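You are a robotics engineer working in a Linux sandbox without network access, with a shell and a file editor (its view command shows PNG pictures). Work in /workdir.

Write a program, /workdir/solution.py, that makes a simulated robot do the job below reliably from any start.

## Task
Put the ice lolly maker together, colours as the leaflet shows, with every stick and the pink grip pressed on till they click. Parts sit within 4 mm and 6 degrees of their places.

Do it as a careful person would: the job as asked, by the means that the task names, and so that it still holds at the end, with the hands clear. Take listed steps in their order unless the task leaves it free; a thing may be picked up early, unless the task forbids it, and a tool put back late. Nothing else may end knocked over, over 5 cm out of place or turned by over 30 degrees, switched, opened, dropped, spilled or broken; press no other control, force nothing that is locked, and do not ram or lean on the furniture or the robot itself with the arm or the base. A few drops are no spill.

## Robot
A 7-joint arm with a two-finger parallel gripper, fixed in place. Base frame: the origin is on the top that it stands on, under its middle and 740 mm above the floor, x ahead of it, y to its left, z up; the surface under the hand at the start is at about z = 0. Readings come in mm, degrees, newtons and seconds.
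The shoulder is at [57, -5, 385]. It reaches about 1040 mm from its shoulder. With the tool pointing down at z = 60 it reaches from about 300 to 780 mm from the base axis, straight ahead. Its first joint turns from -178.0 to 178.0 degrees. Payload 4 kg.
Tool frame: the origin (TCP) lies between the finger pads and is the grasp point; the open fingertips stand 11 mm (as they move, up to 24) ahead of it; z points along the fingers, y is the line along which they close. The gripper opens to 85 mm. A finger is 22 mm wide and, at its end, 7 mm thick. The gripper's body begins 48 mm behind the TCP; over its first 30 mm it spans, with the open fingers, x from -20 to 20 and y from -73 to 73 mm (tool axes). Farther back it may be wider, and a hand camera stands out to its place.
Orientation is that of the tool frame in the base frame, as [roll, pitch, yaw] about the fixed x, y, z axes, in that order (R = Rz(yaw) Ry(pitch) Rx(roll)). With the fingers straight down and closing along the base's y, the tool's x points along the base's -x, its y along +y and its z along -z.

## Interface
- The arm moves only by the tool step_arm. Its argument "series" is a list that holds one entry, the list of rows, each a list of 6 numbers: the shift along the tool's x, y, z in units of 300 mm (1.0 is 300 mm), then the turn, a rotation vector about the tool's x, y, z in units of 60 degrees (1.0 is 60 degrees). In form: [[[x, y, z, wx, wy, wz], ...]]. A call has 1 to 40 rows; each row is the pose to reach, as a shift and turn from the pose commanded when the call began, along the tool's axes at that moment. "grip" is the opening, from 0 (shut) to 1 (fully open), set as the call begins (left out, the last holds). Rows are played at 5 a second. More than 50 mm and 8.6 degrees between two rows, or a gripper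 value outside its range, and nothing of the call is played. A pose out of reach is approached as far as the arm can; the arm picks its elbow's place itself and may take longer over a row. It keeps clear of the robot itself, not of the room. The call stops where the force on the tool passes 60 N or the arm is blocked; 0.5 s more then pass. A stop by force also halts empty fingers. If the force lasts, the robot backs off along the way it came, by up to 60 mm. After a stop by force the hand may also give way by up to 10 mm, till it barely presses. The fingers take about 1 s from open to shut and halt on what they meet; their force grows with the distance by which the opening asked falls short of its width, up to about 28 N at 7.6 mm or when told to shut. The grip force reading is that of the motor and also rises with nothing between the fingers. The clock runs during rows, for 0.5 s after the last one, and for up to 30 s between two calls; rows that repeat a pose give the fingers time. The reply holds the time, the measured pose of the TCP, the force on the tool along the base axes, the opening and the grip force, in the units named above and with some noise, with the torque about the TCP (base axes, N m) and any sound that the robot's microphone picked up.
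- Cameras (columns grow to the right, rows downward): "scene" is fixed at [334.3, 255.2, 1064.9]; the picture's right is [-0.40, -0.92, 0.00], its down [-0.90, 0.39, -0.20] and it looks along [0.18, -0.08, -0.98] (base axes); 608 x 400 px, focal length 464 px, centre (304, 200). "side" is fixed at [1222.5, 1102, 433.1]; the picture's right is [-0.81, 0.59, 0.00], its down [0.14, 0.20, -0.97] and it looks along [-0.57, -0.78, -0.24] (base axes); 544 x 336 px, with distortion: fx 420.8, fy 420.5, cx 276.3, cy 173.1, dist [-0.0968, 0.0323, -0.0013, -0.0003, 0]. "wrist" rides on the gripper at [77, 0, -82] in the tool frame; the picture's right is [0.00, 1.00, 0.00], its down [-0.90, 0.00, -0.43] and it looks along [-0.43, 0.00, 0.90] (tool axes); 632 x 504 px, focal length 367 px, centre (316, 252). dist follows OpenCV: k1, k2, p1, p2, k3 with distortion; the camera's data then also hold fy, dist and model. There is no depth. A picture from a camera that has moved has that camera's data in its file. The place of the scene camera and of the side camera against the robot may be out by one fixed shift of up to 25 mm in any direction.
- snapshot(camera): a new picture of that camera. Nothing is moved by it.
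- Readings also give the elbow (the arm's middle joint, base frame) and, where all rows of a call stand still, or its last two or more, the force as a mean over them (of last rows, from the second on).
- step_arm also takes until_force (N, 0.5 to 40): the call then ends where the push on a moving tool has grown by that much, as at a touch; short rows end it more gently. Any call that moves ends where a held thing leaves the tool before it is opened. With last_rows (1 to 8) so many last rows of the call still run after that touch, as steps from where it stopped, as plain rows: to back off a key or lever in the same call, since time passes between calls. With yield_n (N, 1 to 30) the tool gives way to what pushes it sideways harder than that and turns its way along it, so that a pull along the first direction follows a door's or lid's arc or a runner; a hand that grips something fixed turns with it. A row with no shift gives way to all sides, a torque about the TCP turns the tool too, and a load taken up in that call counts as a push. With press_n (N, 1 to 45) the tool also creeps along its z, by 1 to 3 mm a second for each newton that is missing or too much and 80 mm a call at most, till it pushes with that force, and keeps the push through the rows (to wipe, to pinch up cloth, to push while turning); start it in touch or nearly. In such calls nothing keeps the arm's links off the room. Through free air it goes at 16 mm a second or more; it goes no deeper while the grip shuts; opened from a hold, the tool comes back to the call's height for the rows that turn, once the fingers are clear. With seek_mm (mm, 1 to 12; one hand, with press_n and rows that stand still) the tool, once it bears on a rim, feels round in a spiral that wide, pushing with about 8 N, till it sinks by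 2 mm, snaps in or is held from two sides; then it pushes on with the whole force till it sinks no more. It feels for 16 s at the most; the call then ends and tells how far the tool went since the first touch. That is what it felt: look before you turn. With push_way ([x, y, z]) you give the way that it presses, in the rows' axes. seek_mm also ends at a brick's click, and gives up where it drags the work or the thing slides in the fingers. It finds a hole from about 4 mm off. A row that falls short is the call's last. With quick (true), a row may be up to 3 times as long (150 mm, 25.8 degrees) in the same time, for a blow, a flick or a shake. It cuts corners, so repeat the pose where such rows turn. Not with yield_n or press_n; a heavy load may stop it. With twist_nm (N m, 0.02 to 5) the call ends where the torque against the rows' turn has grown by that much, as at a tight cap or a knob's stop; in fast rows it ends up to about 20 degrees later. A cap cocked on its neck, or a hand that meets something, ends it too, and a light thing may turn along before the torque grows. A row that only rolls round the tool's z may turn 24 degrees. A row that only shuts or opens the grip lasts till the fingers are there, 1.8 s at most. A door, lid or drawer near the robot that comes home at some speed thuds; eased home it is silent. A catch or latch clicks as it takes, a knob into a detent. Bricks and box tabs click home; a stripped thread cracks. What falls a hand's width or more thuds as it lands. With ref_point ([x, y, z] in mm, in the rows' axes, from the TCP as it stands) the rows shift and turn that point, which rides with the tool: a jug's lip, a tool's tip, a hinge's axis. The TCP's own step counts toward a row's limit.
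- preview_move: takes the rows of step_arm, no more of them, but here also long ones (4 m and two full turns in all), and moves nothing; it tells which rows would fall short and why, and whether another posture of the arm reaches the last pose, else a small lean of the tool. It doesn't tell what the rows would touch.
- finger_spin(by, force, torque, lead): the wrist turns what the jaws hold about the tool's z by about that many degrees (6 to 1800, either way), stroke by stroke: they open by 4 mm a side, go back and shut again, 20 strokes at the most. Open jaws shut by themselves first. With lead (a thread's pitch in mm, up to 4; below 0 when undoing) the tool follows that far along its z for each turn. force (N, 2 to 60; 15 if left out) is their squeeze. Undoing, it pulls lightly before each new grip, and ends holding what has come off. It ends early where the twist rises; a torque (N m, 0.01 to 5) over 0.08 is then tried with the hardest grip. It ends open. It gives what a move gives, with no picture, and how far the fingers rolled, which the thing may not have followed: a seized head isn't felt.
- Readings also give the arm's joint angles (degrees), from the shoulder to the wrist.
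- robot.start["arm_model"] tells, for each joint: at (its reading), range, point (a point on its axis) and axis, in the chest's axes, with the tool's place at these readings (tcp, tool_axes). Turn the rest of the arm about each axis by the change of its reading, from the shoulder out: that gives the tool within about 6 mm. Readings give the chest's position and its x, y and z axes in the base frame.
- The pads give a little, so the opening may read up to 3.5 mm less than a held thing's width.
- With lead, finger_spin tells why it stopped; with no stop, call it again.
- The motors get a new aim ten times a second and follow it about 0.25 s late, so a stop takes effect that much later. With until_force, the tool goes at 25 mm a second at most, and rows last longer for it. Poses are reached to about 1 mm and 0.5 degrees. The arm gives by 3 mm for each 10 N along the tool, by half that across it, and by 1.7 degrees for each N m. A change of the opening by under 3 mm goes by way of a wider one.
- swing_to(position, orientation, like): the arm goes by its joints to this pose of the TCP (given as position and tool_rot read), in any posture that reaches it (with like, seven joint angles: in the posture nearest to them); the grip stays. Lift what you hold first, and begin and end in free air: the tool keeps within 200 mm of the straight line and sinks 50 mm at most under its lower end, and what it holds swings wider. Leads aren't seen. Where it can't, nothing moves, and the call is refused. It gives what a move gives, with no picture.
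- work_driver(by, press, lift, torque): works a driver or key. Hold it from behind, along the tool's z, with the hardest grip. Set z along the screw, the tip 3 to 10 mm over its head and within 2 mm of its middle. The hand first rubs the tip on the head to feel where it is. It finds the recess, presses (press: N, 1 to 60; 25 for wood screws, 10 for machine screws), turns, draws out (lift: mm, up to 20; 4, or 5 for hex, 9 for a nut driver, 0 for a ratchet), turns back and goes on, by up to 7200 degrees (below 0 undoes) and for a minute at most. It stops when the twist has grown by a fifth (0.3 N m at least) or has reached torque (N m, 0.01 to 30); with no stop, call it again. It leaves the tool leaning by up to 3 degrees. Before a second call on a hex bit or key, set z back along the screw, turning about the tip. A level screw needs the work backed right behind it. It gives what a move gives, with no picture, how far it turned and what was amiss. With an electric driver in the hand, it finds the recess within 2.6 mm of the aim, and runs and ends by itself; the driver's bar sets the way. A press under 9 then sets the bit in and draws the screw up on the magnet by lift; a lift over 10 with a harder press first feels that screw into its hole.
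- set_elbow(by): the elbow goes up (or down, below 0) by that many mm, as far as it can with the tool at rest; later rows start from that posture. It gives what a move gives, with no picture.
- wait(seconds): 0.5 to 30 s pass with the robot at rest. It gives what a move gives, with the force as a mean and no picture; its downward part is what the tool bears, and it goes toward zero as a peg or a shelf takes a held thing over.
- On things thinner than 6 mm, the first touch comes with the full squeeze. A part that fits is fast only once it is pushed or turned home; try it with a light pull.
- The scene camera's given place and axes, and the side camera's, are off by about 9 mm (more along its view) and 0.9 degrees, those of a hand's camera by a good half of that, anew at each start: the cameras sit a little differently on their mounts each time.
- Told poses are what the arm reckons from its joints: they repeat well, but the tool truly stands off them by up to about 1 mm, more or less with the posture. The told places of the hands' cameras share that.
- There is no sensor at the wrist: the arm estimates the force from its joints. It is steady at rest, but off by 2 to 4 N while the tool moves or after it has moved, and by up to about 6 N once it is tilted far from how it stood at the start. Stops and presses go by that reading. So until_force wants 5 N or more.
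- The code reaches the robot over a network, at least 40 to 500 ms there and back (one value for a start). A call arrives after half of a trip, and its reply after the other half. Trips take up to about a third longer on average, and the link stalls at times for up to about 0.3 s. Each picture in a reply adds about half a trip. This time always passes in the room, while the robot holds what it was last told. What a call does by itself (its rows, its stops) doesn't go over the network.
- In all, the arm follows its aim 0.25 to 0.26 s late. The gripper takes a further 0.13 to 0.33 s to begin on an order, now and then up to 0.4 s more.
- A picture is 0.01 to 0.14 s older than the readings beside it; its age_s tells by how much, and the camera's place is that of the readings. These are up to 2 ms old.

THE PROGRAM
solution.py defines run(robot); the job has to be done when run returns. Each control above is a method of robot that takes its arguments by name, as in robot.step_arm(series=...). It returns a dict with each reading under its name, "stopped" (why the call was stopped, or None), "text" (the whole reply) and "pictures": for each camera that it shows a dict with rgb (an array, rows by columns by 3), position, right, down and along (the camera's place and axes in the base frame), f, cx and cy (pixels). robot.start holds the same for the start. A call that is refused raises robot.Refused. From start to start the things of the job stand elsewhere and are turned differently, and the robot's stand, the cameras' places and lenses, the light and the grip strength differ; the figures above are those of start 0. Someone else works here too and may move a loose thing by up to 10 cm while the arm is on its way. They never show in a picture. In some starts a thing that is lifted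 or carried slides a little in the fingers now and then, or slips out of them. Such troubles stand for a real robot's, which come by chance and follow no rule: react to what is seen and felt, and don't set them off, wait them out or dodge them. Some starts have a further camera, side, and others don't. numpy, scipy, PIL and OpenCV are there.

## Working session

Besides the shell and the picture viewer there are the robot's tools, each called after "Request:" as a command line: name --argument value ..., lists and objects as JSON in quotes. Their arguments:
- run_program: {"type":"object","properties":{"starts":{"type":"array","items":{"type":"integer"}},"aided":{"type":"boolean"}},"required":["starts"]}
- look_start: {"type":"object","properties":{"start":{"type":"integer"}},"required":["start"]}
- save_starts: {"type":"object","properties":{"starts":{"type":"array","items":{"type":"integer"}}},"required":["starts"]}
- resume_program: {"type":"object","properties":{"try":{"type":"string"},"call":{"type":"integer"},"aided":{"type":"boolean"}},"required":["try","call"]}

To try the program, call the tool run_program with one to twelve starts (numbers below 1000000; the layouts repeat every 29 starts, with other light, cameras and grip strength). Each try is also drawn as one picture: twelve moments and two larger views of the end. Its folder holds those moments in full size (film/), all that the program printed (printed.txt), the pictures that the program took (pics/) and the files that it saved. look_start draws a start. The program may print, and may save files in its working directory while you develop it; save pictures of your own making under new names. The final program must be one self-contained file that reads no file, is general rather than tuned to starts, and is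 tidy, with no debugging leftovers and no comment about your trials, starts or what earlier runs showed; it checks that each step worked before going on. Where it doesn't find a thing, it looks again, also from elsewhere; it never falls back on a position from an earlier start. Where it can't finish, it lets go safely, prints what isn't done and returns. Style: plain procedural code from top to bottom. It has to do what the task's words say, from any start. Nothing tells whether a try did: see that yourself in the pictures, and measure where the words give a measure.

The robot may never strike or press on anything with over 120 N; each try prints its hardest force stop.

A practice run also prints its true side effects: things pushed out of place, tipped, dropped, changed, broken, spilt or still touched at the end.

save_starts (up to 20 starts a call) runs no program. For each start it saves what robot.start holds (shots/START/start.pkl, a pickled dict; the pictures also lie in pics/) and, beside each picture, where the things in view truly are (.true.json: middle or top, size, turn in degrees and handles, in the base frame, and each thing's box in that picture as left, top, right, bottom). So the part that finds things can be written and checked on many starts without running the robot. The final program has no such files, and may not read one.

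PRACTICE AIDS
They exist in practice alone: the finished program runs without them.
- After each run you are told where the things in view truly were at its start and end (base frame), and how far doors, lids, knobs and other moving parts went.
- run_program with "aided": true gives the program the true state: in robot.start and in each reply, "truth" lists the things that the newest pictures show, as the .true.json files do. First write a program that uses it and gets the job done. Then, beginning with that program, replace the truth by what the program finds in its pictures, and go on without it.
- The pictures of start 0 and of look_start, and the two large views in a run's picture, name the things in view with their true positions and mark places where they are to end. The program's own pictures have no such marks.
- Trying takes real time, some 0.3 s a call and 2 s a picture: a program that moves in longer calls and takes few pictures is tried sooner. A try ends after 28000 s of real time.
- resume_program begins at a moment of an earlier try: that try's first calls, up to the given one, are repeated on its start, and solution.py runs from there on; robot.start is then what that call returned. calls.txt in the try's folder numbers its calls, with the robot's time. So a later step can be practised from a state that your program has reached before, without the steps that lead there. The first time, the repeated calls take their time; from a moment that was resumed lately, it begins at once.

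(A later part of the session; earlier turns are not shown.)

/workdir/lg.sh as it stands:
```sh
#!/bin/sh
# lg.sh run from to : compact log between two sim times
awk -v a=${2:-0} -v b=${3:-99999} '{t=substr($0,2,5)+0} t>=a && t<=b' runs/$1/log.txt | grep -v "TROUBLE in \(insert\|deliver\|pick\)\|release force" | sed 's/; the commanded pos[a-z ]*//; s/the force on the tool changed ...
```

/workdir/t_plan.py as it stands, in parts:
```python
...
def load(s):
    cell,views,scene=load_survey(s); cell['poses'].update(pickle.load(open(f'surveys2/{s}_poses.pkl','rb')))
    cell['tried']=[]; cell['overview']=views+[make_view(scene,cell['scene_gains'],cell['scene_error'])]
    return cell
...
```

Request:
run_program --starts '[110,111,113,114,115,90,91,94,99,100,112,118]' --aided true

```text
start 110: the program ran to its end; ended at 686 s after 348 calls; force stops 0; side effects: none; picture: runs/023_start110/film.png
truly, at the start (base frame, mm): pale blue deck plate middle [147.0, 284.0, 33.0], turned 45.0 degrees; red lolly mould middle [216.0, 95.0, 60.0], turned 45.0 degrees; orange lolly mould middle [170.0, 141.0, 60.0], turned 45.0 degrees; yellow lolly mould middle [388.0, 91.0, 60.0], turned -53.0 degrees; green lolly mould middle [226.0, 198.0, 60.0], turned 45.0 degrees; blue lolly mould middle [450.0, 40.0, 60.0], turned -113.0 degrees; purple lolly mould middle [384.0, 170.0, 60.0], turned 125.0 degrees; red lolly stick middle [569.0, -145.0, 74.0], turned -45.0 degrees; orange lolly stick middle [559.0, -35.0, 74.0], turned -45.0 degrees; yellow lolly stick middle [575.0, -248.0, 36.0], turned 126.0 degrees; green lolly stick middle [512.0, 19.0, 36.0], turned 155.0 degrees; blue lolly stick middle [520.0, -194.0, 74.0], turned -45.0 degrees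; purple lolly stick middle [509.0, -85.0, 74.0], turned -45.0 degrees; pink carrying grip middle [675.0, -213.0, 48.0], turned 120.0 degrees; lolly leaflet middle [592.0, 262.0, 133.0], turned -41.0 degrees; walnut drying board middle [378.0, 32.0, 40.0], turned -45.0 degrees
truly, at the end (base frame, mm): pale blue deck plate middle [341.0, -7.0, 105.0], turned -45.0 degrees; red lolly mould middle [326.0, 70.0, 68.0], turned -45.0 degrees; orange lolly mould middle [373.0, 23.0, 68.0], turned -45.0 degrees; yellow lolly mould middle [418.0, -24.0, 68.0], turned -45.0 degrees; green lolly mould middle [265.0, 9.0, 68.0], turned -45.0 degrees; blue lolly mould middle [311.0, -36.0, 68.0], turned -45.0 degrees; purple lolly mould middle [358.0, -83.0, 68.0], turned 135.0 degrees; red lolly stick middle [326.0, 70.0, 102.0], turned 135.0 degrees; orange lolly stick middle [373.0, 23.0, 102.0], turned -45.0 degrees; yellow lolly stick middle [418.0, -24.0, 102.0], turned -46.0 degrees; green lolly stick middle [265.0, 10.0, 102.0], turned 135.0 degrees; blue lolly stick middle [311.0, -37.0, 101.0], turned -45.0 degrees; purple lolly stick middle [358.0, -84.0, 101.0], turned -45.0 degrees; pink carrying grip middle [341.0, -7.0, 146.0], turned 135.0 degrees; white lolly stand middle [341.0, -7.0, 82.0], turned -45.0 degrees; walnut drying board middle [378.0, 32.0, 40.0], turned -45.0 degrees
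The lolly maker is put together.
t 685.4 real 1370 cpu 67

start 111: the program ran to its end; ended at 1093 s after 455 calls; force stops 0; side effects: none; picture: runs/023_start111/film.png
truly, at the start (base frame, mm): pale blue deck plate middle [779.0, 348.0, 33.0], turned -45.0 degrees; red lolly mould middle [569.0, 34.0, 60.0], turned 49.0 degrees; orange lolly mould middle [615.0, 377.0, 60.0], turned 49.0 degrees; yellow lolly mould middle [486.0, -1.0, 60.0], turned -68.0 degrees; green lolly mould middle [693.0, 269.0, 60.0], turned -45.0 degrees; blue lolly mould middle [750.0, 212.0, 60.0], turned -45.0 degrees; purple lolly mould middle [647.0, 223.0, 60.0], turned -45.0 degrees; red lolly stick middle [245.0, 2.0, 36.0], turned -48.0 degrees; orange lolly stick middle [460.0, -64.0, 74.0], turned -135.0 degrees; yellow lolly stick middle [361.0, 35.0, 74.0], turned -135.0 degrees; green lolly stick middle [291.0, -121.0, 36.0], turned -91.0 degrees; blue lolly stick middle [222.0, -59.0, 36.0], turned -122.0 degrees; purple lolly stick middle [619.0, 108.0, 36.0], turned -24.0 degrees; pink carrying grip middle [338.0, -215.0, 48.0], turned -60.0 degrees; white lolly stand middle [488.0, 155.0, 82.0], turned -135.0 degrees; walnut drying board middle [527.0, 117.0, 40.0], turned -135.0 degrees
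truly, at the end (base frame, mm): pale blue deck plate middle [490.0, 154.0, 105.0], turned 45.0 degrees; red lolly mould middle [566.0, 171.0, 68.0], turned -135.0 degrees; orange lolly mould middle [519.0, 123.0, 68.0], turned 45.0 degrees; yellow lolly mould middle [473.0, 76.0, 68.0], turned -136.0 degrees; green lolly mould middle [507.0, 231.0, 68.0], turned 45.0 degrees; blue lolly mould middle [460.0, 184.0, 68.0], turned -135.0 degrees; purple lolly mould middle [413.0, 138.0, 68.0], turned 45.0 degrees; red lolly stick middle [567.0, 171.0, 102.0], turned 44.0 degrees; orange lolly stick middle [520.0, 124.0, 102.0], turned 45.0 degrees; yellow lolly stick middle [473.0, 77.0, 102.0], turned 45.0 degrees; green lolly stick middle [507.0, 232.0, 102.0], turned 45.0 degrees; blue lolly stick middle [460.0, 185.0, 101.0], turned 45.0 degrees; purple lolly stick middle [412.0, 138.0, 102.0], turned 45.0 degrees; pink carrying grip middle [489.0, 154.0, 146.0], turned 45.0 degrees; walnut drying board middle [528.0, 115.0, 40.0], turned -135.0 degrees; white lolly stand middle [489.0, 154.0, 82.0], turned -135.0 degrees
orange mould: the orange mould has slipped out of the fingers
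blue stick: the blue stick isn't where it was
The lolly maker is put together.
t 1092.8 real 1947 cpu 117

start 113: the program ran to its end; ended at 826 s after 382 calls; force stops 0; side effects: none; picture: runs/023_start113/film.png
truly, at the start (base frame, mm): pale blue deck plate middle [815.0, 383.0, 33.0], turned -45.0 degrees; red lolly mould middle [578.0, 75.0, 60.0], turned -54.0 degrees; orange lolly mould middle [672.0, 360.0, 60.0], turned -45.0 degrees; yellow lolly mould middle [624.0, 114.0, 60.0], turned 60.0 degrees; green lolly mould middle [728.0, 304.0, 60.0], turned -45.0 degrees; blue lolly mould middle [685.0, 164.0, 60.0], turned 7.0 degrees; purple lolly mould middle [682.0, 258.0, 60.0], turned -45.0 degrees; red lolly stick middle [402.0, -179.0, 36.0], turned -142.0 degrees; orange lolly stick middle [495.0, -28.0, 74.0], turned -135.0 degrees; yellow lolly stick middle [204.0, 178.0, 28.0], turned -46.0 degrees; green lolly stick middle [253.0, -22.0, 36.0], turned 173.0 degrees; blue lolly stick middle [336.0, 11.0, 74.0], turned -135.0 degrees; purple lolly stick middle [555.0, 23.0, 36.0], turned 67.0 degrees; pink carrying grip middle [332.0, -134.0, 48.0], turned 92.0 degrees; white lolly stand middle [523.0, 191.0, 82.0], turned -135.0 degrees; walnut drying board middle [562.0, 152.0, 40.0], turned -135.0 degrees
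truly, at the end (base frame, mm): pale blue deck plate middle [523.0, 190.0, 105.0], turned 45.0 degrees; red lolly mould middle [600.0, 206.0, 68.0], turned 45.0 degrees; orange lolly mould middle [554.0, 159.0, 68.0], turned 45.0 degrees; yellow lolly mould middle [507.0, 112.0, 68.0], turned 45.0 degrees; green lolly mould middle [539.0, 266.0, 68.0], turned 45.0 degrees; blue lolly mould middle [493.0, 220.0, 68.0], turned -135.0 degrees; purple lolly mould middle [446.0, 173.0, 68.0], turned 45.0 degrees; red lolly stick middle [600.0, 206.0, 102.0], turned 45.0 degrees; orange lolly stick middle [554.0, 159.0, 102.0], turned 45.0 degrees; yellow lolly stick middle [507.0, 112.0, 102.0], turned -135.0 degrees; green lolly stick middle [539.0, 266.0, 101.0], turned 45.0 degrees; blue lolly stick middle [493.0, 220.0, 101.0], turned -135.0 degrees; purple lolly stick middle [446.0, 173.0, 101.0], turned 45.0 degrees; pink carrying grip middle [523.0, 190.0, 146.0], turned -135.0 degrees; lolly leaflet middle [761.0, -27.0, 133.0], turned -132.0 degrees; walnut drying board middle [562.0, 152.0, 40.0], turned -135.0 degrees
The lolly maker is put together.
t 825.6 real 1564 cpu 104

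start 114: the program ran to its end; ended at 1028 s after 455 calls; force stops 0; side effects: none; picture: runs/023_start114/film.png
truly, at the start (base frame, mm): pale blue deck plate middle [797.0, -305.0, 33.0], turned -90.0 degrees; red lolly mould middle [635.0, -163.0, 60.0], turned -176.0 degrees; orange lolly mould middle [680.0, -220.0, 60.0], turned -90.0 degrees; yellow lolly mould middle [615.0, -380.0, 60.0], turned -90.0 degrees; green lolly mould middle [680.0, -300.0, 60.0], turned -90.0 degrees; blue lolly mould middle [680.0, -380.0, 60.0], turned -90.0 degrees; purple lolly mould middle [557.0, -382.0, 60.0], turned 136.0 degrees; red lolly stick middle [86.0, -219.0, 36.0], turned -160.0 degrees; orange lolly stick middle [486.0, -361.0, 36.0], turned -162.0 degrees; yellow lolly stick middle [229.0, -165.0, 36.0], turned 90.0 degrees; green lolly stick middle [195.0, -370.0, 74.0], turned -180.0 degrees; blue lolly stick middle [77.0, -387.0, 36.0], turned 148.0 degrees; purple lolly stick middle [376.0, -369.0, 36.0], turned 162.0 degrees; pink carrying grip middle [71.0, -304.0, 48.0], turned 173.0 degrees; white lolly stand middle [455.0, -235.0, 82.0], turned -180.0 degrees; walnut drying board middle [455.0, -290.0, 40.0], turned -180.0 degrees
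truly, at the end (base frame, mm): pale blue deck plate middle [456.0, -235.0, 105.0], turned -180.0 degrees; red lolly mould middle [523.0, -277.0, 68.0], turned 0.0 degrees; orange lolly mould middle [456.0, -278.0, 68.0], turned 2.0 degrees; yellow lolly mould middle [390.0, -279.0, 68.0], turned -179.0 degrees; green lolly mould middle [523.0, -192.0, 68.0], turned 0.0 degrees; blue lolly mould middle [455.0, -193.0, 68.0], turned 0.0 degrees; purple lolly mould middle [389.0, -192.0, 68.0], turned 180.0 degrees; red lolly stick middle [523.0, -277.0, 102.0], turned -179.0 degrees; orange lolly stick middle [455.0, -278.0, 102.0], turned -178.0 degrees; yellow lolly stick middle [389.0, -279.0, 102.0], turned -179.0 degrees; green lolly stick middle [523.0, -191.0, 102.0], turned 0.0 degrees; blue lolly stick middle [454.0, -193.0, 101.0], turned 0.0 degrees; purple lolly stick middle [388.0, -192.0, 101.0], turned -1.0 degrees; pink carrying grip middle [456.0, -235.0, 146.0], turned 180.0 degrees; walnut drying board middle [455.0, -290.0, 40.0], turned 180.0 degrees; lolly leaflet middle [419.0, -581.0, 133.0], turned -178.0 degrees
The lolly maker is put together.
t 1027.9 real 1934 cpu 143

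start 115: the program ran to its end; ended at 954 s after 450 calls; force stops 0; side effects: none; picture: runs/023_start115/film.png
truly, at the start (base frame, mm): pale blue deck plate middle [305.0, 797.0, 33.0], turned 0.0 degrees; red lolly mould middle [220.0, 615.0, 60.0], turned 0.0 degrees; orange lolly mould middle [171.0, 704.0, 60.0], turned -89.0 degrees; yellow lolly mould middle [380.0, 615.0, 60.0], turned 0.0 degrees; green lolly mould middle [300.0, 680.0, 60.0], turned 0.0 degrees; blue lolly mould middle [380.0, 680.0, 60.0], turned 0.0 degrees; purple lolly mould middle [300.0, 615.0, 60.0], turned 0.0 degrees; red lolly stick middle [450.0, 240.0, 17.0], turned 90.0 degrees; orange lolly stick middle [370.0, 280.0, 74.0], turned -90.0 degrees; yellow lolly stick middle [372.0, 347.0, 36.0], turned 75.0 degrees; green lolly stick middle [423.0, 71.0, 38.0], turned 90.0 degrees; blue lolly stick middle [391.0, 428.0, 36.0], turned -166.0 degrees; purple lolly stick middle [372.0, 503.0, 36.0], turned -132.0 degrees; pink carrying grip middle [259.0, 79.0, 48.0], turned -162.0 degrees
truly, at the end (base frame, mm): pale blue deck plate middle [235.0, 455.0, 105.0], turned 90.0 degrees; red lolly mould middle [278.0, 520.0, 68.0], turned 90.0 degrees; orange lolly mould middle [279.0, 454.0, 68.0], turned -90.0 degrees; yellow lolly mould middle [278.0, 389.0, 68.0], turned 91.0 degrees; green lolly mould middle [192.0, 520.0, 68.0], turned 90.0 degrees; blue lolly mould middle [192.0, 455.0, 68.0], turned -90.0 degrees; purple lolly mould middle [191.0, 389.0, 68.0], turned 89.0 degrees; red lolly stick middle [278.0, 520.0, 102.0], turned 90.0 degrees; orange lolly stick middle [279.0, 455.0, 102.0], turned 90.0 degrees; yellow lolly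 stick middle [278.0, 388.0, 102.0], turned -90.0 degrees; green lolly stick middle [192.0, 521.0, 102.0], turned 90.0 degrees; blue lolly stick middle [192.0, 455.0, 102.0], turned 90.0 degrees; purple lolly stick middle [191.0, 389.0, 102.0], turned 90.0 degrees; pink carrying grip middle [235.0, 455.0, 146.0], turned -90.0 degrees; white lolly stand middle [235.0, 455.0, 82.0], turned -90.0 degrees; walnut drying board middle [290.0, 455.0, 40.0], turned -90.0 degrees
The lolly maker is put together.
t 953.5 real 1828 cpu 107

start 90: the program ran to its end; ended at 1184 s after 515 calls; force stops 0; side effects: none; picture: runs/023_start90/film.png
truly, at the start (base frame, mm): pale blue deck plate middle [779.0, 419.0, 33.0], turned -45.0 degrees; red lolly mould middle [531.0, 46.0, 60.0], turned 157.0 degrees; orange lolly mould middle [636.0, 396.0, 60.0], turned -45.0 degrees; yellow lolly mould middle [564.0, 402.0, 60.0], turned 37.0 degrees; green lolly mould middle [693.0, 339.0, 60.0], turned -45.0 degrees; blue lolly mould middle [750.0, 283.0, 60.0], turned -45.0 degrees; purple lolly mould middle [664.0, 196.0, 60.0], turned -167.0 degrees; red lolly stick middle [217.0, 16.0, 36.0], turned 70.0 degrees; orange lolly stick middle [302.0, -171.0, 38.0], turned -46.0 degrees; yellow lolly stick middle [568.0, 113.0, 36.0], turned -83.0 degrees; green lolly stick middle [303.0, 130.0, 36.0], turned 136.0 degrees; blue lolly stick middle [276.0, -40.0, 36.0], turned 115.0 degrees; purple lolly stick middle [410.0, 57.0, 74.0], turned -135.0 degrees; pink carrying grip middle [333.0, -89.0, 48.0], turned 52.0 degrees; white lolly stand middle [488.0, 226.0, 82.0], turned -135.0 degrees; walnut drying board middle [527.0, 187.0, 40.0],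 turned -135.0 degrees
truly, at the end (base frame, mm): pale blue deck plate middle [488.0, 225.0, 105.0], turned 45.0 degrees; red lolly mould middle [564.0, 242.0, 68.0], turned -135.0 degrees; orange lolly mould middle [517.0, 195.0, 68.0], turned -135.0 degrees; yellow lolly mould middle [471.0, 149.0, 68.0], turned 45.0 degrees; green lolly mould middle [503.0, 302.0, 68.0], turned 45.0 degrees; blue lolly mould middle [457.0, 255.0, 68.0], turned -135.0 degrees; purple lolly mould middle [410.0, 209.0, 68.0], turned -135.0 degrees; red lolly stick middle [564.0, 243.0, 102.0], turned -135.0 degrees; orange lolly stick middle [516.0, 194.0, 102.0], turned 45.0 degrees; yellow lolly stick middle [472.0, 150.0, 102.0], turned -135.0 degrees; green lolly stick middle [504.0, 303.0, 102.0], turned -135.0 degrees; blue lolly stick middle [457.0, 255.0, 102.0], turned 45.0 degrees; purple lolly stick middle [409.0, 209.0, 102.0], turned 45.0 degrees; pink carrying grip middle [487.0, 226.0, 146.0], turned -135.0 degrees; white lolly stand middle [487.0, 226.0, 82.0], turned -135.0 degrees; walnut drying board middle [527.0, 187.0, 40.0], turned -135.0 degrees
green stick: the arm stopped on its way
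green stick: the green stick has slipped out of the fingers
blue stick: the blue stick isn't where it was
blue stick: the blue stick has slipped out of the fingers
The lolly maker is put together.
t 1183.8 real 2252 cpu 153

start 91: the program ran to its end; ended at 1076 s after 441 calls; force stops 0; side effects: none; picture: runs/023_start91/film.png
truly, at the start (base frame, mm): pale blue deck plate middle [779.0, 348.0, 33.0], turned -45.0 degrees; red lolly mould middle [590.0, 279.0, 60.0], turned -45.0 degrees; orange lolly mould middle [636.0, 325.0, 60.0], turned -45.0 degrees; yellow lolly mould middle [704.0, 166.0, 60.0], turned -45.0 degrees; green lolly mould middle [639.0, 136.0, 60.0], turned 116.0 degrees; blue lolly mould middle [750.0, 212.0, 60.0], turned -45.0 degrees; purple lolly mould middle [647.0, 223.0, 60.0], turned -45.0 degrees; red lolly stick middle [202.0, -57.0, 36.0], turned -25.0 degrees; orange lolly stick middle [523.0, -26.0, 36.0], turned 118.0 degrees; yellow lolly stick middle [365.0, -233.0, 38.0], turned 43.0 degrees; green lolly stick middle [544.0, 51.0, 36.0], turned 104.0 degrees; blue lolly stick middle [296.0, -187.0, 36.0], turned -19.0 degrees; purple lolly stick middle [619.0, 76.0, 36.0], turned -160.0 degrees; pink carrying grip middle [322.0, 73.0, 48.0], turned 21.0 degrees; white lolly stand middle [488.0, 155.0, 82.0], turned -135.0 degrees; walnut drying board middle [527.0, 117.0, 40.0], turned -135.0 degrees
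truly, at the end (base frame, mm): pale blue deck plate middle [487.0, 157.0, 105.0], turned -135.0 degrees; red lolly mould middle [564.0, 174.0, 68.0], turned 45.0 degrees; orange lolly mould middle [517.0, 127.0, 68.0], turned 45.0 degrees; yellow lolly mould middle [470.0, 80.0, 68.0], turned 45.0 degrees; green lolly mould middle [503.0, 234.0, 68.0], turned -135.0 degrees; blue lolly mould middle [456.0, 187.0, 68.0], turned 45.0 degrees; purple lolly mould middle [409.0, 140.0, 68.0], turned 45.0 degrees; red lolly stick middle [564.0, 174.0, 102.0], turned 45.0 degrees; orange lolly stick middle [517.0, 127.0, 102.0], turned -135.0 degrees; yellow lolly stick middle [471.0, 80.0, 102.0], turned -135.0 degrees; green lolly stick middle [503.0, 234.0, 102.0], turned 45.0 degrees; blue lolly stick middle [456.0, 188.0, 102.0], turned 45.0 degrees; purple lolly stick middle [409.0, 141.0, 102.0], turned 46.0 degrees; pink carrying grip middle [487.0, 156.0, 146.0], turned -135.0 degrees; white lolly stand middle [487.0, 156.0, 82.0], turned -135.0 degrees; walnut drying board middle [527.0, 117.0, 40.0], turned -135.0 degrees
The lolly maker is put together.
t 1075.2 real 2043 cpu 104

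start 94: the program ran to its end; ended at 790 s after 391 calls; force stops 0; side effects: none; picture: runs/023_start94/film.png
truly, at the start (base frame, mm): pale blue deck plate middle [744.0, 312.0, 33.0], turned -45.0 degrees; red lolly mould middle [650.0, 70.0, 60.0], turned 81.0 degrees; orange lolly mould middle [523.0, 286.0, 60.0], turned 28.0 degrees; yellow lolly mould middle [668.0, 131.0, 60.0], turned -45.0 degrees; green lolly mould middle [658.0, 233.0, 60.0], turned -45.0 degrees; blue lolly mould middle [544.0, 58.0, 60.0], turned 34.0 degrees; purple lolly mould middle [612.0, 187.0, 60.0], turned -45.0 degrees; red lolly stick middle [315.0, -110.0, 74.0], turned -135.0 degrees; orange lolly stick middle [329.0, -222.0, 36.0], turned -120.0 degrees; yellow lolly stick middle [325.0, 0.0, 74.0], turned -135.0 degrees; green lolly stick middle [190.0, -106.0, 36.0], turned -123.0 degrees; blue lolly stick middle [265.0, -60.0, 74.0], turned -135.0 degrees; purple lolly stick middle [518.0, -23.0, 36.0], turned 100.0 degrees; pink carrying grip middle [220.0, -166.0, 48.0], turned 54.0 degrees; white lolly stand middle [453.0, 120.0, 82.0], turned -135.0 degrees; walnut drying board middle [491.0, 81.0, 40.0], turned -135.0 degrees
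truly, at the end (base frame, mm): pale blue deck plate middle [454.0, 121.0, 105.0], turned 45.0 degrees; red lolly mould middle [531.0, 136.0, 68.0], turned 45.0 degrees; orange lolly mould middle [485.0, 90.0, 68.0], turned -135.0 degrees; yellow lolly mould middle [438.0, 43.0, 68.0], turned 45.0 degrees; green lolly mould middle [471.0, 199.0, 68.0], turned 44.0 degrees; blue lolly mould middle [425.0, 151.0, 68.0], turned -135.0 degrees; purple lolly mould middle [377.0, 105.0, 68.0], turned 45.0 degrees; red lolly stick middle [531.0, 137.0, 102.0], turned -135.0 degrees; orange lolly stick middle [485.0, 90.0, 102.0], turned -135.0 degrees; yellow lolly stick middle [438.0, 44.0, 102.0], turned -135.0 degrees; green lolly stick middle [471.0, 199.0, 102.0], turned 44.0 degrees; blue lolly stick middle [424.0, 151.0, 101.0], turned -135.0 degrees; purple lolly stick middle [377.0, 105.0, 101.0], turned 44.0 degrees; pink carrying grip middle [453.0, 121.0, 146.0], turned -135.0 degrees; white lolly stand middle [453.0, 121.0, 82.0], turned -135.0 degrees; walnut drying board middle [491.0, 81.0, 40.0], turned -135.0 degrees
The lolly maker is put together.
t 790.3 real 1609 cpu 88

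start 99: the program ran to its end; ended at 1028 s after 447 calls; force stops 0; side effects: none; picture: runs/023_start99/film.png
truly, at the start (base frame, mm): pale blue deck plate middle [779.0, 348.0, 33.0], turned -45.0 degrees; red lolly mould middle [590.0, 279.0, 60.0], turned -45.0 degrees; orange lolly mould middle [636.0, 325.0, 60.0], turned -45.0 degrees; yellow lolly mould middle [628.0, 119.0, 60.0], turned -101.0 degrees; green lolly mould middle [693.0, 269.0, 60.0], turned -45.0 degrees; blue lolly mould middle [750.0, 212.0, 60.0], turned -45.0 degrees; purple lolly mould middle [647.0, 223.0, 60.0], turned -45.0 degrees; red lolly stick middle [186.0, -116.0, 38.0], turned -45.0 degrees; orange lolly stick middle [574.0, 56.0, 36.0], turned -117.0 degrees; yellow lolly stick middle [539.0, -12.0, 36.0], turned 157.0 degrees; green lolly stick middle [365.0, -200.0, 36.0], turned 93.0 degrees; blue lolly stick middle [222.0, 212.0, 28.0], turned 134.0 degrees; purple lolly stick middle [410.0, -14.0, 74.0], turned -135.0 degrees; pink carrying grip middle [290.0, -112.0, 48.0], turned -20.0 degrees; white lolly stand middle [488.0, 156.0, 82.0], turned -135.0 degrees; walnut drying board middle [527.0, 117.0, 40.0], turned -135.0 degrees
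truly, at the end (base frame, mm): pale blue deck plate middle [490.0, 156.0, 105.0], turned -135.0 degrees; red lolly mould middle [567.0, 171.0, 68.0], turned 45.0 degrees; orange lolly mould middle [521.0, 125.0, 68.0], turned -135.0 degrees; yellow lolly mould middle [474.0, 77.0, 68.0], turned 46.0 degrees; green lolly mould middle [507.0, 233.0, 68.0], turned 45.0 degrees; blue lolly mould middle [459.0, 185.0, 68.0], turned -135.0 degrees; purple lolly mould middle [413.0, 139.0, 68.0], turned 45.0 degrees; red lolly stick middle [567.0, 172.0, 102.0], turned -135.0 degrees; orange lolly stick middle [521.0, 125.0, 102.0], turned -135.0 degrees; yellow lolly stick middle [474.0, 78.0, 102.0], turned 45.0 degrees; green lolly stick middle [506.0, 232.0, 102.0], turned -135.0 degrees; blue lolly stick middle [460.0, 185.0, 101.0], turned -135.0 degrees; purple lolly stick middle [413.0, 139.0, 101.0], turned 45.0 degrees; pink carrying grip middle [489.0, 156.0, 146.0], turned -135.0 degrees; white lolly stand middle [489.0, 156.0, 82.0], turned -135.0 degrees; walnut drying board middle [527.0, 117.0, 40.0], turned -135.0 degrees
The lolly maker is put together.
t 1027.6 real 1937 cpu 154

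start 100: the program ran to its end; ended at 805 s after 394 calls; force stops 0; side effects: none; picture: runs/023_start100/film.png
truly, at the start (base frame, mm): pale blue deck plate middle [318.0, 160.0, 33.0], turned 44.0 degrees; red lolly mould middle [357.0, -46.0, 60.0], turned 45.0 degrees; orange lolly mould middle [235.0, 10.0, 60.0], turned -84.0 degrees; yellow lolly mould middle [470.0, 67.0, 60.0], turned 45.0 degrees; green lolly mould middle [517.0, 32.0, 60.0], turned 162.0 degrees; blue lolly mould middle [612.0, -32.0, 60.0], turned -160.0 degrees; purple lolly mould middle [414.0, 11.0, 60.0], turned 45.0 degrees; red lolly stick middle [858.0, -298.0, 36.0], turned -69.0 degrees; orange lolly stick middle [608.0, -118.0, 36.0], turned 95.0 degrees; yellow lolly stick middle [601.0, -276.0, 74.0], turned -45.0 degrees; green lolly stick middle [689.0, -384.0, 69.0], turned 30.0 degrees; blue lolly stick middle [542.0, -301.0, 34.0], turned -180.0 degrees; purple lolly stick middle [651.0, -226.0, 74.0], turned -45.0 degrees; pink carrying grip middle [786.0, -374.0, 48.0], turned -53.0 degrees; lolly leaflet middle [699.0, 99.0, 133.0], turned -47.0 degrees; white lolly stand middle [481.0, -148.0, 82.0], turned -45.0 degrees
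truly, at the end (base frame, mm): pale blue deck plate middle [481.0, -150.0, 105.0], turned 135.0 degrees; red lolly mould middle [464.0, -74.0, 68.0], turned -45.0 degrees; orange lolly mould middle [510.0, -120.0, 68.0], turned -45.0 degrees; yellow lolly mould middle [558.0, -168.0, 68.0], turned -45.0 degrees; green lolly mould middle [402.0, -134.0, 68.0], turned 135.0 degrees; blue lolly mould middle [450.0, -181.0, 68.0], turned 134.0 degrees; purple lolly mould middle [496.0, -228.0, 68.0], turned 135.0 degrees; red lolly stick middle [464.0, -74.0, 102.0], turned -45.0 degrees; orange lolly stick middle [510.0, -120.0, 102.0], turned -45.0 degrees; yellow lolly stick middle [558.0, -167.0, 102.0], turned -45.0 degrees; green lolly stick middle [403.0, -134.0, 101.0], turned 135.0 degrees; blue lolly stick middle [449.0, -180.0, 101.0], turned 135.0 degrees; purple lolly stick middle [496.0, -228.0, 101.0], turned -45.0 degrees; pink carrying grip middle [481.0, -150.0, 146.0], turned 135.0 degrees; white lolly stand middle [481.0, -150.0, 82.0], turned -45.0 degrees; walnut drying board middle [520.0, -110.0, 40.0], turned -45.0 degrees
The lolly maker is put together.
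t 805.1 real 1540 cpu 90

start 112: the program ran to its end; ended at 1096 s after 480 calls; force stops 0; side effects: none; picture: runs/023_start112/film.png
truly, at the start (base frame, mm): pale blue deck plate middle [744.0, 313.0, 33.0], turned -45.0 degrees; red lolly mould middle [559.0, 326.0, 60.0], turned 40.0 degrees; orange lolly mould middle [601.0, 290.0, 60.0], turned -45.0 degrees; yellow lolly mould middle [489.0, -40.0, 60.0], turned -105.0 degrees; green lolly mould middle [607.0, 124.0, 60.0], turned 133.0 degrees; blue lolly mould middle [714.0, 177.0, 60.0], turned -45.0 degrees; purple lolly mould middle [579.0, 29.0, 60.0], turned -176.0 degrees; red lolly stick middle [254.0, -165.0, 36.0], turned 143.0 degrees; orange lolly stick middle [424.0, -99.0, 74.0], turned -135.0 degrees; yellow lolly stick middle [325.0, 0.0, 74.0], turned -135.0 degrees; green lolly stick middle [364.0, -159.0, 74.0], turned -135.0 degrees; blue lolly stick middle [207.0, -115.0, 36.0], turned -96.0 degrees; purple lolly stick middle [301.0, -218.0, 36.0], turned 77.0 degrees; pink carrying grip middle [228.0, -12.0, 48.0], turned 59.0 degrees; lolly leaflet middle [755.0, -45.0, 133.0], turned -134.0 degrees; walnut drying board middle [491.0, 81.0, 40.0], turned -135.0 degrees
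truly, at the end (base frame, mm): pale blue deck plate middle [453.0, 120.0, 105.0], turned -135.0 degrees; red lolly mould middle [530.0, 137.0, 68.0], turned -135.0 degrees; orange lolly mould middle [482.0, 90.0, 68.0], turned -135.0 degrees; yellow lolly mould middle [436.0, 43.0, 68.0], turned 46.0 degrees; green lolly mould middle [469.0, 198.0, 68.0], turned -135.0 degrees; blue lolly mould middle [422.0, 150.0, 68.0], turned -135.0 degrees; purple lolly mould middle [376.0, 104.0, 68.0], turned 45.0 degrees; red lolly stick middle [530.0, 137.0, 102.0], turned -135.0 degrees; orange lolly stick middle [483.0, 90.0, 102.0], turned 45.0 degrees; yellow lolly stick middle [436.0, 43.0, 102.0], turned -132.0 degrees; green lolly stick middle [468.0, 197.0, 102.0], turned -135.0 degrees; blue lolly stick middle [422.0, 151.0, 101.0], turned 45.0 degrees; purple lolly stick middle [376.0, 104.0, 101.0], turned 44.0 degrees; pink carrying grip middle [453.0, 120.0, 146.0], turned -135.0 degrees; white lolly stand middle [453.0, 120.0, 82.0], turned -135.0 degrees; walnut drying board middle [491.0, 81.0, 40.0], turned -135.0 degrees
red stick: the arm stopped on its way
red stick: the red stick has slipped out of the fingers
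blue stick: the blue stick isn't where it was
The lolly maker is put together.
t 1096.0 real 2067 cpu 205

start 118: the program ran to its end; ended at 829 s after 386 calls; force stops 0; side effects: none; picture: runs/023_start118/film.png
truly, at the start (base frame, mm): pale blue deck plate middle [779.0, 348.0, 33.0], turned -45.0 degrees; red lolly mould middle [590.0, 279.0, 60.0], turned -45.0 degrees; orange lolly mould middle [636.0, 325.0, 60.0], turned -45.0 degrees; yellow lolly mould middle [704.0, 166.0, 60.0], turned -45.0 degrees; green lolly mould middle [611.0, 35.0, 60.0], turned -146.0 degrees; blue lolly mould middle [644.0, 124.0, 60.0], turned 85.0 degrees; purple lolly mould middle [647.0, 223.0, 60.0], turned -45.0 degrees; red lolly stick middle [578.0, 87.0, 36.0], turned 21.0 degrees; orange lolly stick middle [460.0, -64.0, 74.0], turned -135.0 degrees; yellow lolly stick middle [361.0, 35.0, 74.0], turned -135.0 degrees; green lolly stick middle [313.0, -154.0, 36.0], turned 139.0 degrees; blue lolly stick middle [222.0, -107.0, 36.0], turned -15.0 degrees; purple lolly stick middle [362.0, -180.0, 36.0], turned -179.0 degrees; pink carrying grip middle [267.0, 10.0, 48.0], turned -142.0 degrees; lolly leaflet middle [735.0, -100.0, 133.0], turned -133.0 degrees; white lolly stand middle [488.0, 155.0, 82.0], turned -135.0 degrees
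truly, at the end (base frame, mm): pale blue deck plate middle [488.0, 156.0, 105.0], turned 45.0 degrees; red lolly mould middle [565.0, 173.0, 68.0], turned 45.0 degrees; orange lolly mould middle [518.0, 124.0, 68.0], turned -135.0 degrees; yellow lolly mould middle [472.0, 78.0, 68.0], turned -135.0 degrees; green lolly mould middle [504.0, 234.0, 68.0], turned 45.0 degrees; blue lolly mould middle [458.0, 186.0, 68.0], turned -135.0 degrees; purple lolly mould middle [411.0, 139.0, 68.0], turned 45.0 degrees; red lolly stick middle [566.0, 173.0, 102.0], turned 45.0 degrees; orange lolly stick middle [519.0, 125.0, 102.0], turned -135.0 degrees; yellow lolly stick middle [472.0, 78.0, 102.0], turned 45.0 degrees; green lolly stick middle [504.0, 234.0, 102.0], turned 45.0 degrees; blue lolly stick middle [458.0, 187.0, 101.0], turned 45.0 degrees; purple lolly stick middle [411.0, 139.0, 101.0], turned 46.0 degrees; pink carrying grip middle [488.0, 155.0, 146.0], turned 45.0 degrees; white lolly stand middle [488.0, 155.0, 82.0], turned -135.0 degrees; walnut drying board middle [527.0, 117.0, 40.0], turned -135.0 degrees
The lolly maker is put together.
t 828.5 real 1547 cpu 92
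```

```bash
cd /workdir; cp -r src src_023; for d in runs/023*; do echo $d snaps $(grep -c snap $d/log.txt) seek $(grep -c SEEK $d/log.txt) press $(grep -c PRESS $d/log.txt) thud $(grep -c thud $d/log.txt) pop $(grep -c pop $d/log.txt) refused $(grep -c REFUSED $d/log.txt) picks $(grep -c PICK $d/log.txt) drag $(grep -c DRAG $d/log.txt) $(grep "plan" $d/log.txt | wc -l) $(grep stock $d/log.txt | cut -d';' -f2 | cut -c1-30); done; python3 - <<'E'
import pickle,numpy as np,glob
for d in sorted(glob.glob('runs/02[23]*')):
    L=pickle.load(open(d+'/log.pkl','rb')); last=None
    for e in L:
        t=e['truth'].get('walnut drying board')
        if t:
            c=t['centre']
            if last and max(abs(np.array(c)-last))>0: print(d,'board moved before pic',e['pics'],'call',e['calls'],last,c)
            last=c
E
./lg.sh 023_start111 0 2000 | grep -n "FORCE\|TROUBLE\|SEARCH\|found" | grep -v snap | cut -c1-140
```

```text
runs/023_start100 snaps 7 seek 0 press 0 thud 0 pop 0 refused 0 picks 17 drag 0 1 missing [] [-1.3, 1.9, -10.9,
runs/023_start110 snaps 7 seek 0 press 0 thud 0 pop 0 refused 0 picks 15 drag 0 1 missing [] [-0.3, -2.3, 3.1,
runs/023_start111 snaps 7 seek 1 press 0 thud 0 pop 0 refused 0 picks 19 drag 0 1 missing [] [-0.1, 0.5, 10.0,
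runs/023_start112 snaps 7 seek 1 press 0 thud 0 pop 0 refused 0 picks 20 drag 0 1 missing [] [-4.0, 2.5, 5.8, -
runs/023_start113 snaps 7 seek 0 press 0 thud 0 pop 0 refused 0 picks 16 drag 0 1 missing [] [-0.7, -0.3, 1.7,
runs/023_start114 snaps 7 seek 0 press 0 thud 0 pop 0 refused 3 picks 18 drag 0 1 missing [] [-0.7, -3.6, -7.1,
runs/023_start115 snaps 7 seek 0 press 0 thud 0 pop 0 refused 0 picks 18 drag 0 1 missing ['green stick'] [-2.6
runs/023_start118 snaps 7 seek 0 press 0 thud 0 pop 0 refused 0 picks 16 drag 0 1 missing [] [0.1, 5.4, -1.7, 0
runs/023_start90 snaps 7 seek 0 press 0 thud 0 pop 0 refused 2 picks 22 drag 0 1 missing [] [4.1, 2.5, 10.4, 0
runs/023_start91 snaps 7 seek 0 press 0 thud 0 pop 0 refused 1 picks 18 drag 0 1 missing [] [-4.4, -1.7, -1.4,
runs/023_start94 snaps 7 seek 0 press 0 thud 0 pop 0 refused 0 picks 16 drag 0 1 missing [] [0.9, -2.1, 0.7, 0
runs/023_start99 snaps 7 seek 0 press 0 thud 0 pop 0 refused 0 picks 19 drag 0 1 missing [] [-1.7, -2.2, 8.1,
runs/023_start111 board moved before pic 41 call 202 [527.0, 117.0, 40.0] [528.0, 115.0, 40.0]
23:[ 199 c78 p17] SEARCH orange mould
25:[ 205 c82 p19] found orange mould tilt 0 [-246,-122,75] off [-0,-0] err [-1.1,-0.8,-0.3] dtilt 0.1
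90:[ 654 c265 p52] ! step_arm stopped in row 15: FORCE; the commanded po [] [-1.7,-0.7,3.4]
122:[ 844 c345 p67] SEARCH blue stick
124:[ 850 c349 p69] found blue stick tilt 102 [344,-89,35] off [7,-10] err [-0.5,-0.3,1.7] dtilt 0.2
```

```bash
cd /workdir && export OMP_NUM_THREADS=1 OPENBLAS_NUM_THREADS=1; ./lg.sh 023_start111 400 560; ./lg.sh 023_start111 630 690;  ./lg.sh 023_start112 0 2000 | grep -B6 -A4 SEEK | cut -c1-150; python3 - <<'E'
import pickle,numpy as np
L=pickle.load(open('runs/023_start111/log.pkl','rb'))
for e in L:
    if 34<=e['pics']<=42 and e['tag']=='snap': print(e['pics'],e['calls'],[(k[:8],e['truth'][k]['centre']) for k in('walnut drying board','white lolly stand','pale blue deck plate') if k in e['truth']])
E
sed -n 180,203p runs/023_start111/calls.txt | cut -c1-150
```

```text
[ 406 c171 p35] rest blue mould tilt 0 [0.5,0.6] 1 err [-0.4,0.8,-0.4] dtilt 0.4
[ 406 c171 p35] SEATED blue mould
[ 406 c171 p35] PICK purple mould tilt 0 w27.6 lean 0 skew 0 world 0 gap 18 cost 1.1 slide 0 
[ 412 c174 p36] follow purple mould True [0,0] 4 [130,5] err [-0.3,-0.4,-0.1] dtilt 0.4
[ 426 c181 p37] hold purple mould op 27.5 merit 0.86 [-0.3,-0.8,0.4,0,-0.4,0] [92,27] err [-0.6,0.7,-0.6] dtilt 0.4
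[ 426 c181 p37] insert 0.8
[ 436 c185 p38] hold purple mould op 27.5 merit 0.76 [-0.1,-0.1,-0,-0.1,0,0] [61,41] err [-0.4,-0.2,-0.3] dtilt 0.1
[ 436 c185 p38] follow pale deck True [0.1,0.1] 4 [320,123] err [-0.7,-0.4,-0.2] dtilt 0.3
[ 452 c192 p39] rest purple mould tilt 1 [0.9,1.3] 1 err [-1.3,0.6,0.3] dtilt 1.0
[ 452 c192 p39] SEATED purple mould
[ 452 c192 p39] PICK red stick tilt 102 w12.0 lean 128 skew 26 world 36 gap 18 cost 20.4 slide 0 STAGE
[ 467 c195 p40] follow red stick True [0,0] 4 [252,12] err [-0.5,-0.8,0.4] dtilt 0.0
[ 481 c202 p41] hold red stick op 11.9 merit 0.84 [-0.1,-0.8,1.5,-24.1,-1.4,-19.5] [192,20] err [-0.9,0.1,0.3] dtilt -1.0
[ 481 c202 p41] set_down 13.3 tilt 102 [499,251,16]
[ 503 c207 p42] hold red stick op 11.6 merit 0.85 [0,-0.3,-0,-1.3,-0.4,-1.3] [165,13] err [1.1,0.4,-0.1] dtilt -0.5
[ 516 c214 p43] rest red stick tilt 102 [633.6,120.6] 1 err [-0,1,-0.1] dtilt 0.5
[ 526 c217 p44] examine red stick True err [0.1,0.7,-0.5] dtilt 0.4
[ 526 c217 p44] PICK red stick tilt 102 w24.0 lean 72 skew 0 world 30 gap 18 cost 8.1 slide 0 
[ 541 c222 p45] follow red stick True [0,0] 3 [285,6] err [0.1,0.7,-0.5] dtilt 0.4
[ 555 c229 p46] hold red stick op 24.1 merit 0.84 [0.6,-0.8,-0.4,0.1,-0.1,0] [181,9] err [-0,-0.3,-0] dtilt 0.1
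[ 555 c229 p46] insert 2.2
[ 631 c258 p51] hold orange stick op 11.9 merit 0.81 [2.5,-0.1,2.9,0.1,-5.2,-0.1] [49,1] err [-1,-0.2,3.3] dtilt 4.5
[ 631 c258 p51] insert 0.0
[ 643 c262 p52] hold orange stick op 11.9 merit 0.76 [-0,-0,0,0,-0,0] [49,0] err [-0.9,-0.1,3.4] dtilt -5.6
[ 643 c262 p52] follow pale deck True [1.6,0.3] 1 [485,76] err [-0.6,0.5,-0.3] dtilt 0.3
[ 654 c265 p52] ! step_arm stopped in row 15: FORCE; the commanded po [] [-1.7,-0.7,3.4]
[ 659 c266 p52] SEEK ['the tool went since the first touch: [-2.4,-1.1,0.2]']
[ 659 c266 p52] ! step_arm stopped in row 3: it sank and bears again,or is held from two sides['heard: snap'] [0.4,-0.6,2.1]
[ 663 c270 p53] rest orange stick tilt 1 [4.3,0.9] 1 err [-1.6,-0.2,3.4] dtilt -1.2
[ 663 c270 p53] SEATED orange stick
[ 663 c270 p53] PICK yellow stick tilt 0 w12.0 lean 8 skew 0 world 8 gap 18 cost 0.0 slide 0 
[ 669 c273 p54] follow yellow stick True [2.3,1.9] 4 [148,2] err [-0.6,0.5,1.5] dtilt 0.9
[ 683 c280 p55] hold yellow stick op 11.9 merit 0.77 [-0.2,-0.8,2.1,0.1,0.6,0] [87,3] err [-0.1,0.4,-0.2] dtilt 0.7
[ 683 c280 p55] insert 0.0
[ 898 c384 p82] insert 1.1
[ 912 c389 p83] hold blue stick op 24.0 merit 0.85 [2.5,0.1,3,-0.1,-1.2,-0.1] [199,33] err [2.7,-2.7,1.3] dtilt 0.1
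[ 912 c389 p83] insert 1.0
[ 915 c393 p84] hold blue stick op 24.0 merit 0.83 [0,0,-0,0,0,-0] [200,32] err [2.5,-3.4,0.7] dtilt -1.8
[ 915 c393 p84] follow pale deck True [0,0] 4 [136,53] err [-0.7,-0,0] dtilt 0.2
[ 925 c396 p84] ! step_arm stopped in row 11: FORCE; the commanded po [] [-1.7,3.2,4.9]
[ 929 c397 p84] SEEK ['the tool went since the first touch: [-0.6,-0.4,-6]']
[ 929 c397 p84] ! step_arm stopped in row 3: it sank and bears again,or is held from two sides['heard: snap'] [-0.6,4.2,3.8]
[ 932 c401 p85] rest blue stick tilt 0 [1.3,1.2] 1 err [1.6,-2.6,0.4] dtilt 0.3
[ 932 c401 p85] SEATED blue stick
[ 932 c401 p85] PICK purple stick tilt 103 w12.0 lean 88 skew 0 world 15 gap 18 cost 6.7 slide 0 STAGE
34 164 [('walnut d', [527.0, 117.0, 40.0]), ('white lo', [488.0, 156.0, 82.0]), ('pale blu', [489.0, 156.0, 105.0])]
35 171 [('walnut d', [527.0, 117.0, 40.0]), ('white lo', [488.0, 156.0, 82.0]), ('pale blu', [489.0, 156.0, 105.0])]
36 174 [('walnut d', [527.0, 117.0, 40.0]), ('white lo', [488.0, 156.0, 82.0]), ('pale blu', [489.0, 156.0, 105.0])]
37 181 [('walnut d', [527.0, 117.0, 40.0]), ('white lo', [488.0, 156.0, 82.0]), ('pale blu', [489.0, 156.0, 105.0])]
38 185 [('walnut d', [527.0, 117.0, 40.0]), ('white lo', [488.0, 156.0, 82.0]), ('pale blu', [489.0, 156.0, 105.0])]
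39 192 [('walnut d', [527.0, 117.0, 40.0]), ('white lo', [488.0, 156.0, 82.0]), ('pale blu', [489.0, 156.0, 105.0])]
40 195 [('walnut d', [527.0, 117.0, 40.0]), ('white lo', [488.0, 156.0, 82.0]), ('pale blu', [489.0, 156.0, 105.0])]
41 202 [('walnut d', [528.0, 115.0, 40.0]), ('white lo', [489.0, 154.0, 82.0]), ('pale blu', [490.0, 154.0, 105.0])]
42 207 [('pale blu', [490.0, 154.0, 105.0])]
180 426.5 s step_arm
181 426.9 s snapshot
182 430.9 s swing_to
183 434.2 s swing_to
184 435.8 s step_arm
185 436.1 s snapshot
186 438.6 s step_arm
187 444.5 s step_arm
188 446.4 s step_arm
189 447.4 s step_arm
190 449.4 s step_arm
191 451.5 s step_arm
192 451.8 s snapshot
193 460.1 s step_arm
194 467.3 s swing_to
195 467.7 s snapshot
196 469.4 s step_arm
197 472.3 s step_arm
198 474.6 s step_arm
199 476.2 s step_arm
200 477.5 s step_arm
201 481.3 s step_arm
202 481.6 s snapshot
203 495.3 s step_arm
```

```bash
cd /workdir && grep -h "slipped\|isn't where" runs/01[349]*/printed.txt runs/02[23]*/printed.txt | sed 's/.*: the//' | awk '{print $2,$3,$4}' | sort | uniq -c; grep -l "pale deck has slipped\|pale deck isn't" runs/*/printed.txt; cat t_scene.py | head -30; cat tr.py
```

```text
      1 deck has slipped
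     15 mould has slipped
     13 stick has slipped
     23 stick isn't where
runs/012_start5/printed.txt
runs/019_start64/printed.txt
from dv import *
import tr,time
for s in range(29):
    d=tr.start(s); t=time.time(); B,sc,g=board_in_scene(d['pictures']['scene']); c,y=tr.board(s)
    cell=dict(board=B); find_leaflet(cell,[make_view(d['pictures']['scene'],g)]); lf=tr.truth(s).get('lolly leaflet')
    Bt=frame((*c,0),(0,0,y)); le=twist(inv(inv(Bt)@frame((*lf['centre'][:2],0),(0,0,lf['yaw'])))@inv(B)@cell['leaflet'])[[0,1,5]] if lf else ''
    print(s,twist(inv(Bt)@B)[[0,1,5]],round(sc,2),g,le,round(time.time()-t,1))
q=np.array(tr.start(0)['joint angles']); T=arm_chain(q)[2]; print(T); J,c=choose_postures(T[None,None]); print(J,c,arm_chain(J[0,0])[2])
import json,pickle,numpy as np,os
def truth(s):
    T={}
    for c in ('scene','wrist','side'):
        f=f'/workdir/shots/{s}/pics/000_{c}.true.json'
        if os.path.exists(f):
            for t in json.load(open(f))['things']: T[t['name']]=t
    return T
def start(s): return pickle.load(open(f'/workdir/shots/{s}/start.pkl','rb'))
RACK={'red lolly mould':(-160,-70),'orange lolly mould':(-224.5,-70),'yellow lolly mould':(-160,91),'green lolly mould':(-225,10),'blue lolly mould':(-225,91),'purple lolly mould':(-160,10)}
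def board(s):
    T=truth(s)
    b=T.get('walnut drying board'); st=T.get('white lolly stand')
    if b: return np.array(b['centre'][:2]),b['yaw']
    if st:
        a=np.radians(st['yaw']); return np.array(st['centre'][:2])+54*np.array([-np.sin(a),np.cos(a)]),st['yaw']
    best=None
    for n,p in RACK.items():
        if n not in T: continue
        for y in (T[n]['yaw']+90,T[n]['yaw']-90):
            a=np.radians(y); R=np.array([[np.cos(a),-np.sin(a)],[np.sin(a),np.cos(a)]])
            c=np.array(T[n]['centre'][:2])-R@p
            k=sum(np.linalg.norm(c+R@q-T[m]['centre'][:2])<4 for m,q in RACK.items() if m in T)
            if best is None or k>best[0]: best=(k,c,y)
    return best[1:]
```

Request:
save_starts --starts '[200,201,202,203,204,205,206,207,208,209,210,211,212,213,214,215,216,217,218,219]'

```text
shots/200: start.pkl, pics/000_scene.true.json, pics/000_wrist.true.json, pics/000_side.true.json
shots/201: start.pkl, pics/000_scene.true.json, pics/000_wrist.true.json, pics/000_side.true.json
shots/202: start.pkl, pics/000_scene.true.json, pics/000_wrist.true.json, pics/000_side.true.json
shots/203: start.pkl, pics/000_scene.true.json, pics/000_wrist.true.json, pics/000_side.true.json
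shots/204: start.pkl, pics/000_scene.true.json, pics/000_wrist.true.json, pics/000_side.true.json
shots/205: start.pkl, pics/000_scene.true.json, pics/000_wrist.true.json, pics/000_side.true.json
shots/206: start.pkl, pics/000_scene.true.json, pics/000_wrist.true.json, pics/000_side.true.json
shots/207: start.pkl, pics/000_scene.true.json, pics/000_wrist.true.json, pics/000_side.true.json
shots/208: start.pkl, pics/000_scene.true.json, pics/000_wrist.true.json, pics/000_side.true.json
shots/209: start.pkl, pics/000_scene.true.json, pics/000_wrist.true.json, pics/000_side.true.json
shots/210: start.pkl, pics/000_scene.true.json, pics/000_wrist.true.json, pics/000_side.true.json
shots/211: start.pkl, pics/000_scene.true.json, pics/000_wrist.true.json, pics/000_side.true.json
shots/212: start.pkl, pics/000_scene.true.json, pics/000_wrist.true.json, pics/000_side.true.json
shots/213: start.pkl, pics/000_scene.true.json, pics/000_wrist.true.json, pics/000_side.true.json
shots/214: start.pkl, pics/000_scene.true.json, pics/000_wrist.true.json, pics/000_side.true.json
shots/215: start.pkl, pics/000_scene.true.json, pics/000_wrist.true.json, pics/000_side.true.json
shots/216: start.pkl, pics/000_scene.true.json, pics/000_wrist.true.json, pics/000_side.true.json
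shots/217: start.pkl, pics/000_scene.true.json, pics/000_wrist.true.json, pics/000_side.true.json
shots/218: start.pkl, pics/000_scene.true.json, pics/000_wrist.true.json, pics/000_side.true.json
shots/219: start.pkl, pics/000_scene.true.json, pics/000_wrist.true.json, pics/000_side.true.json
```

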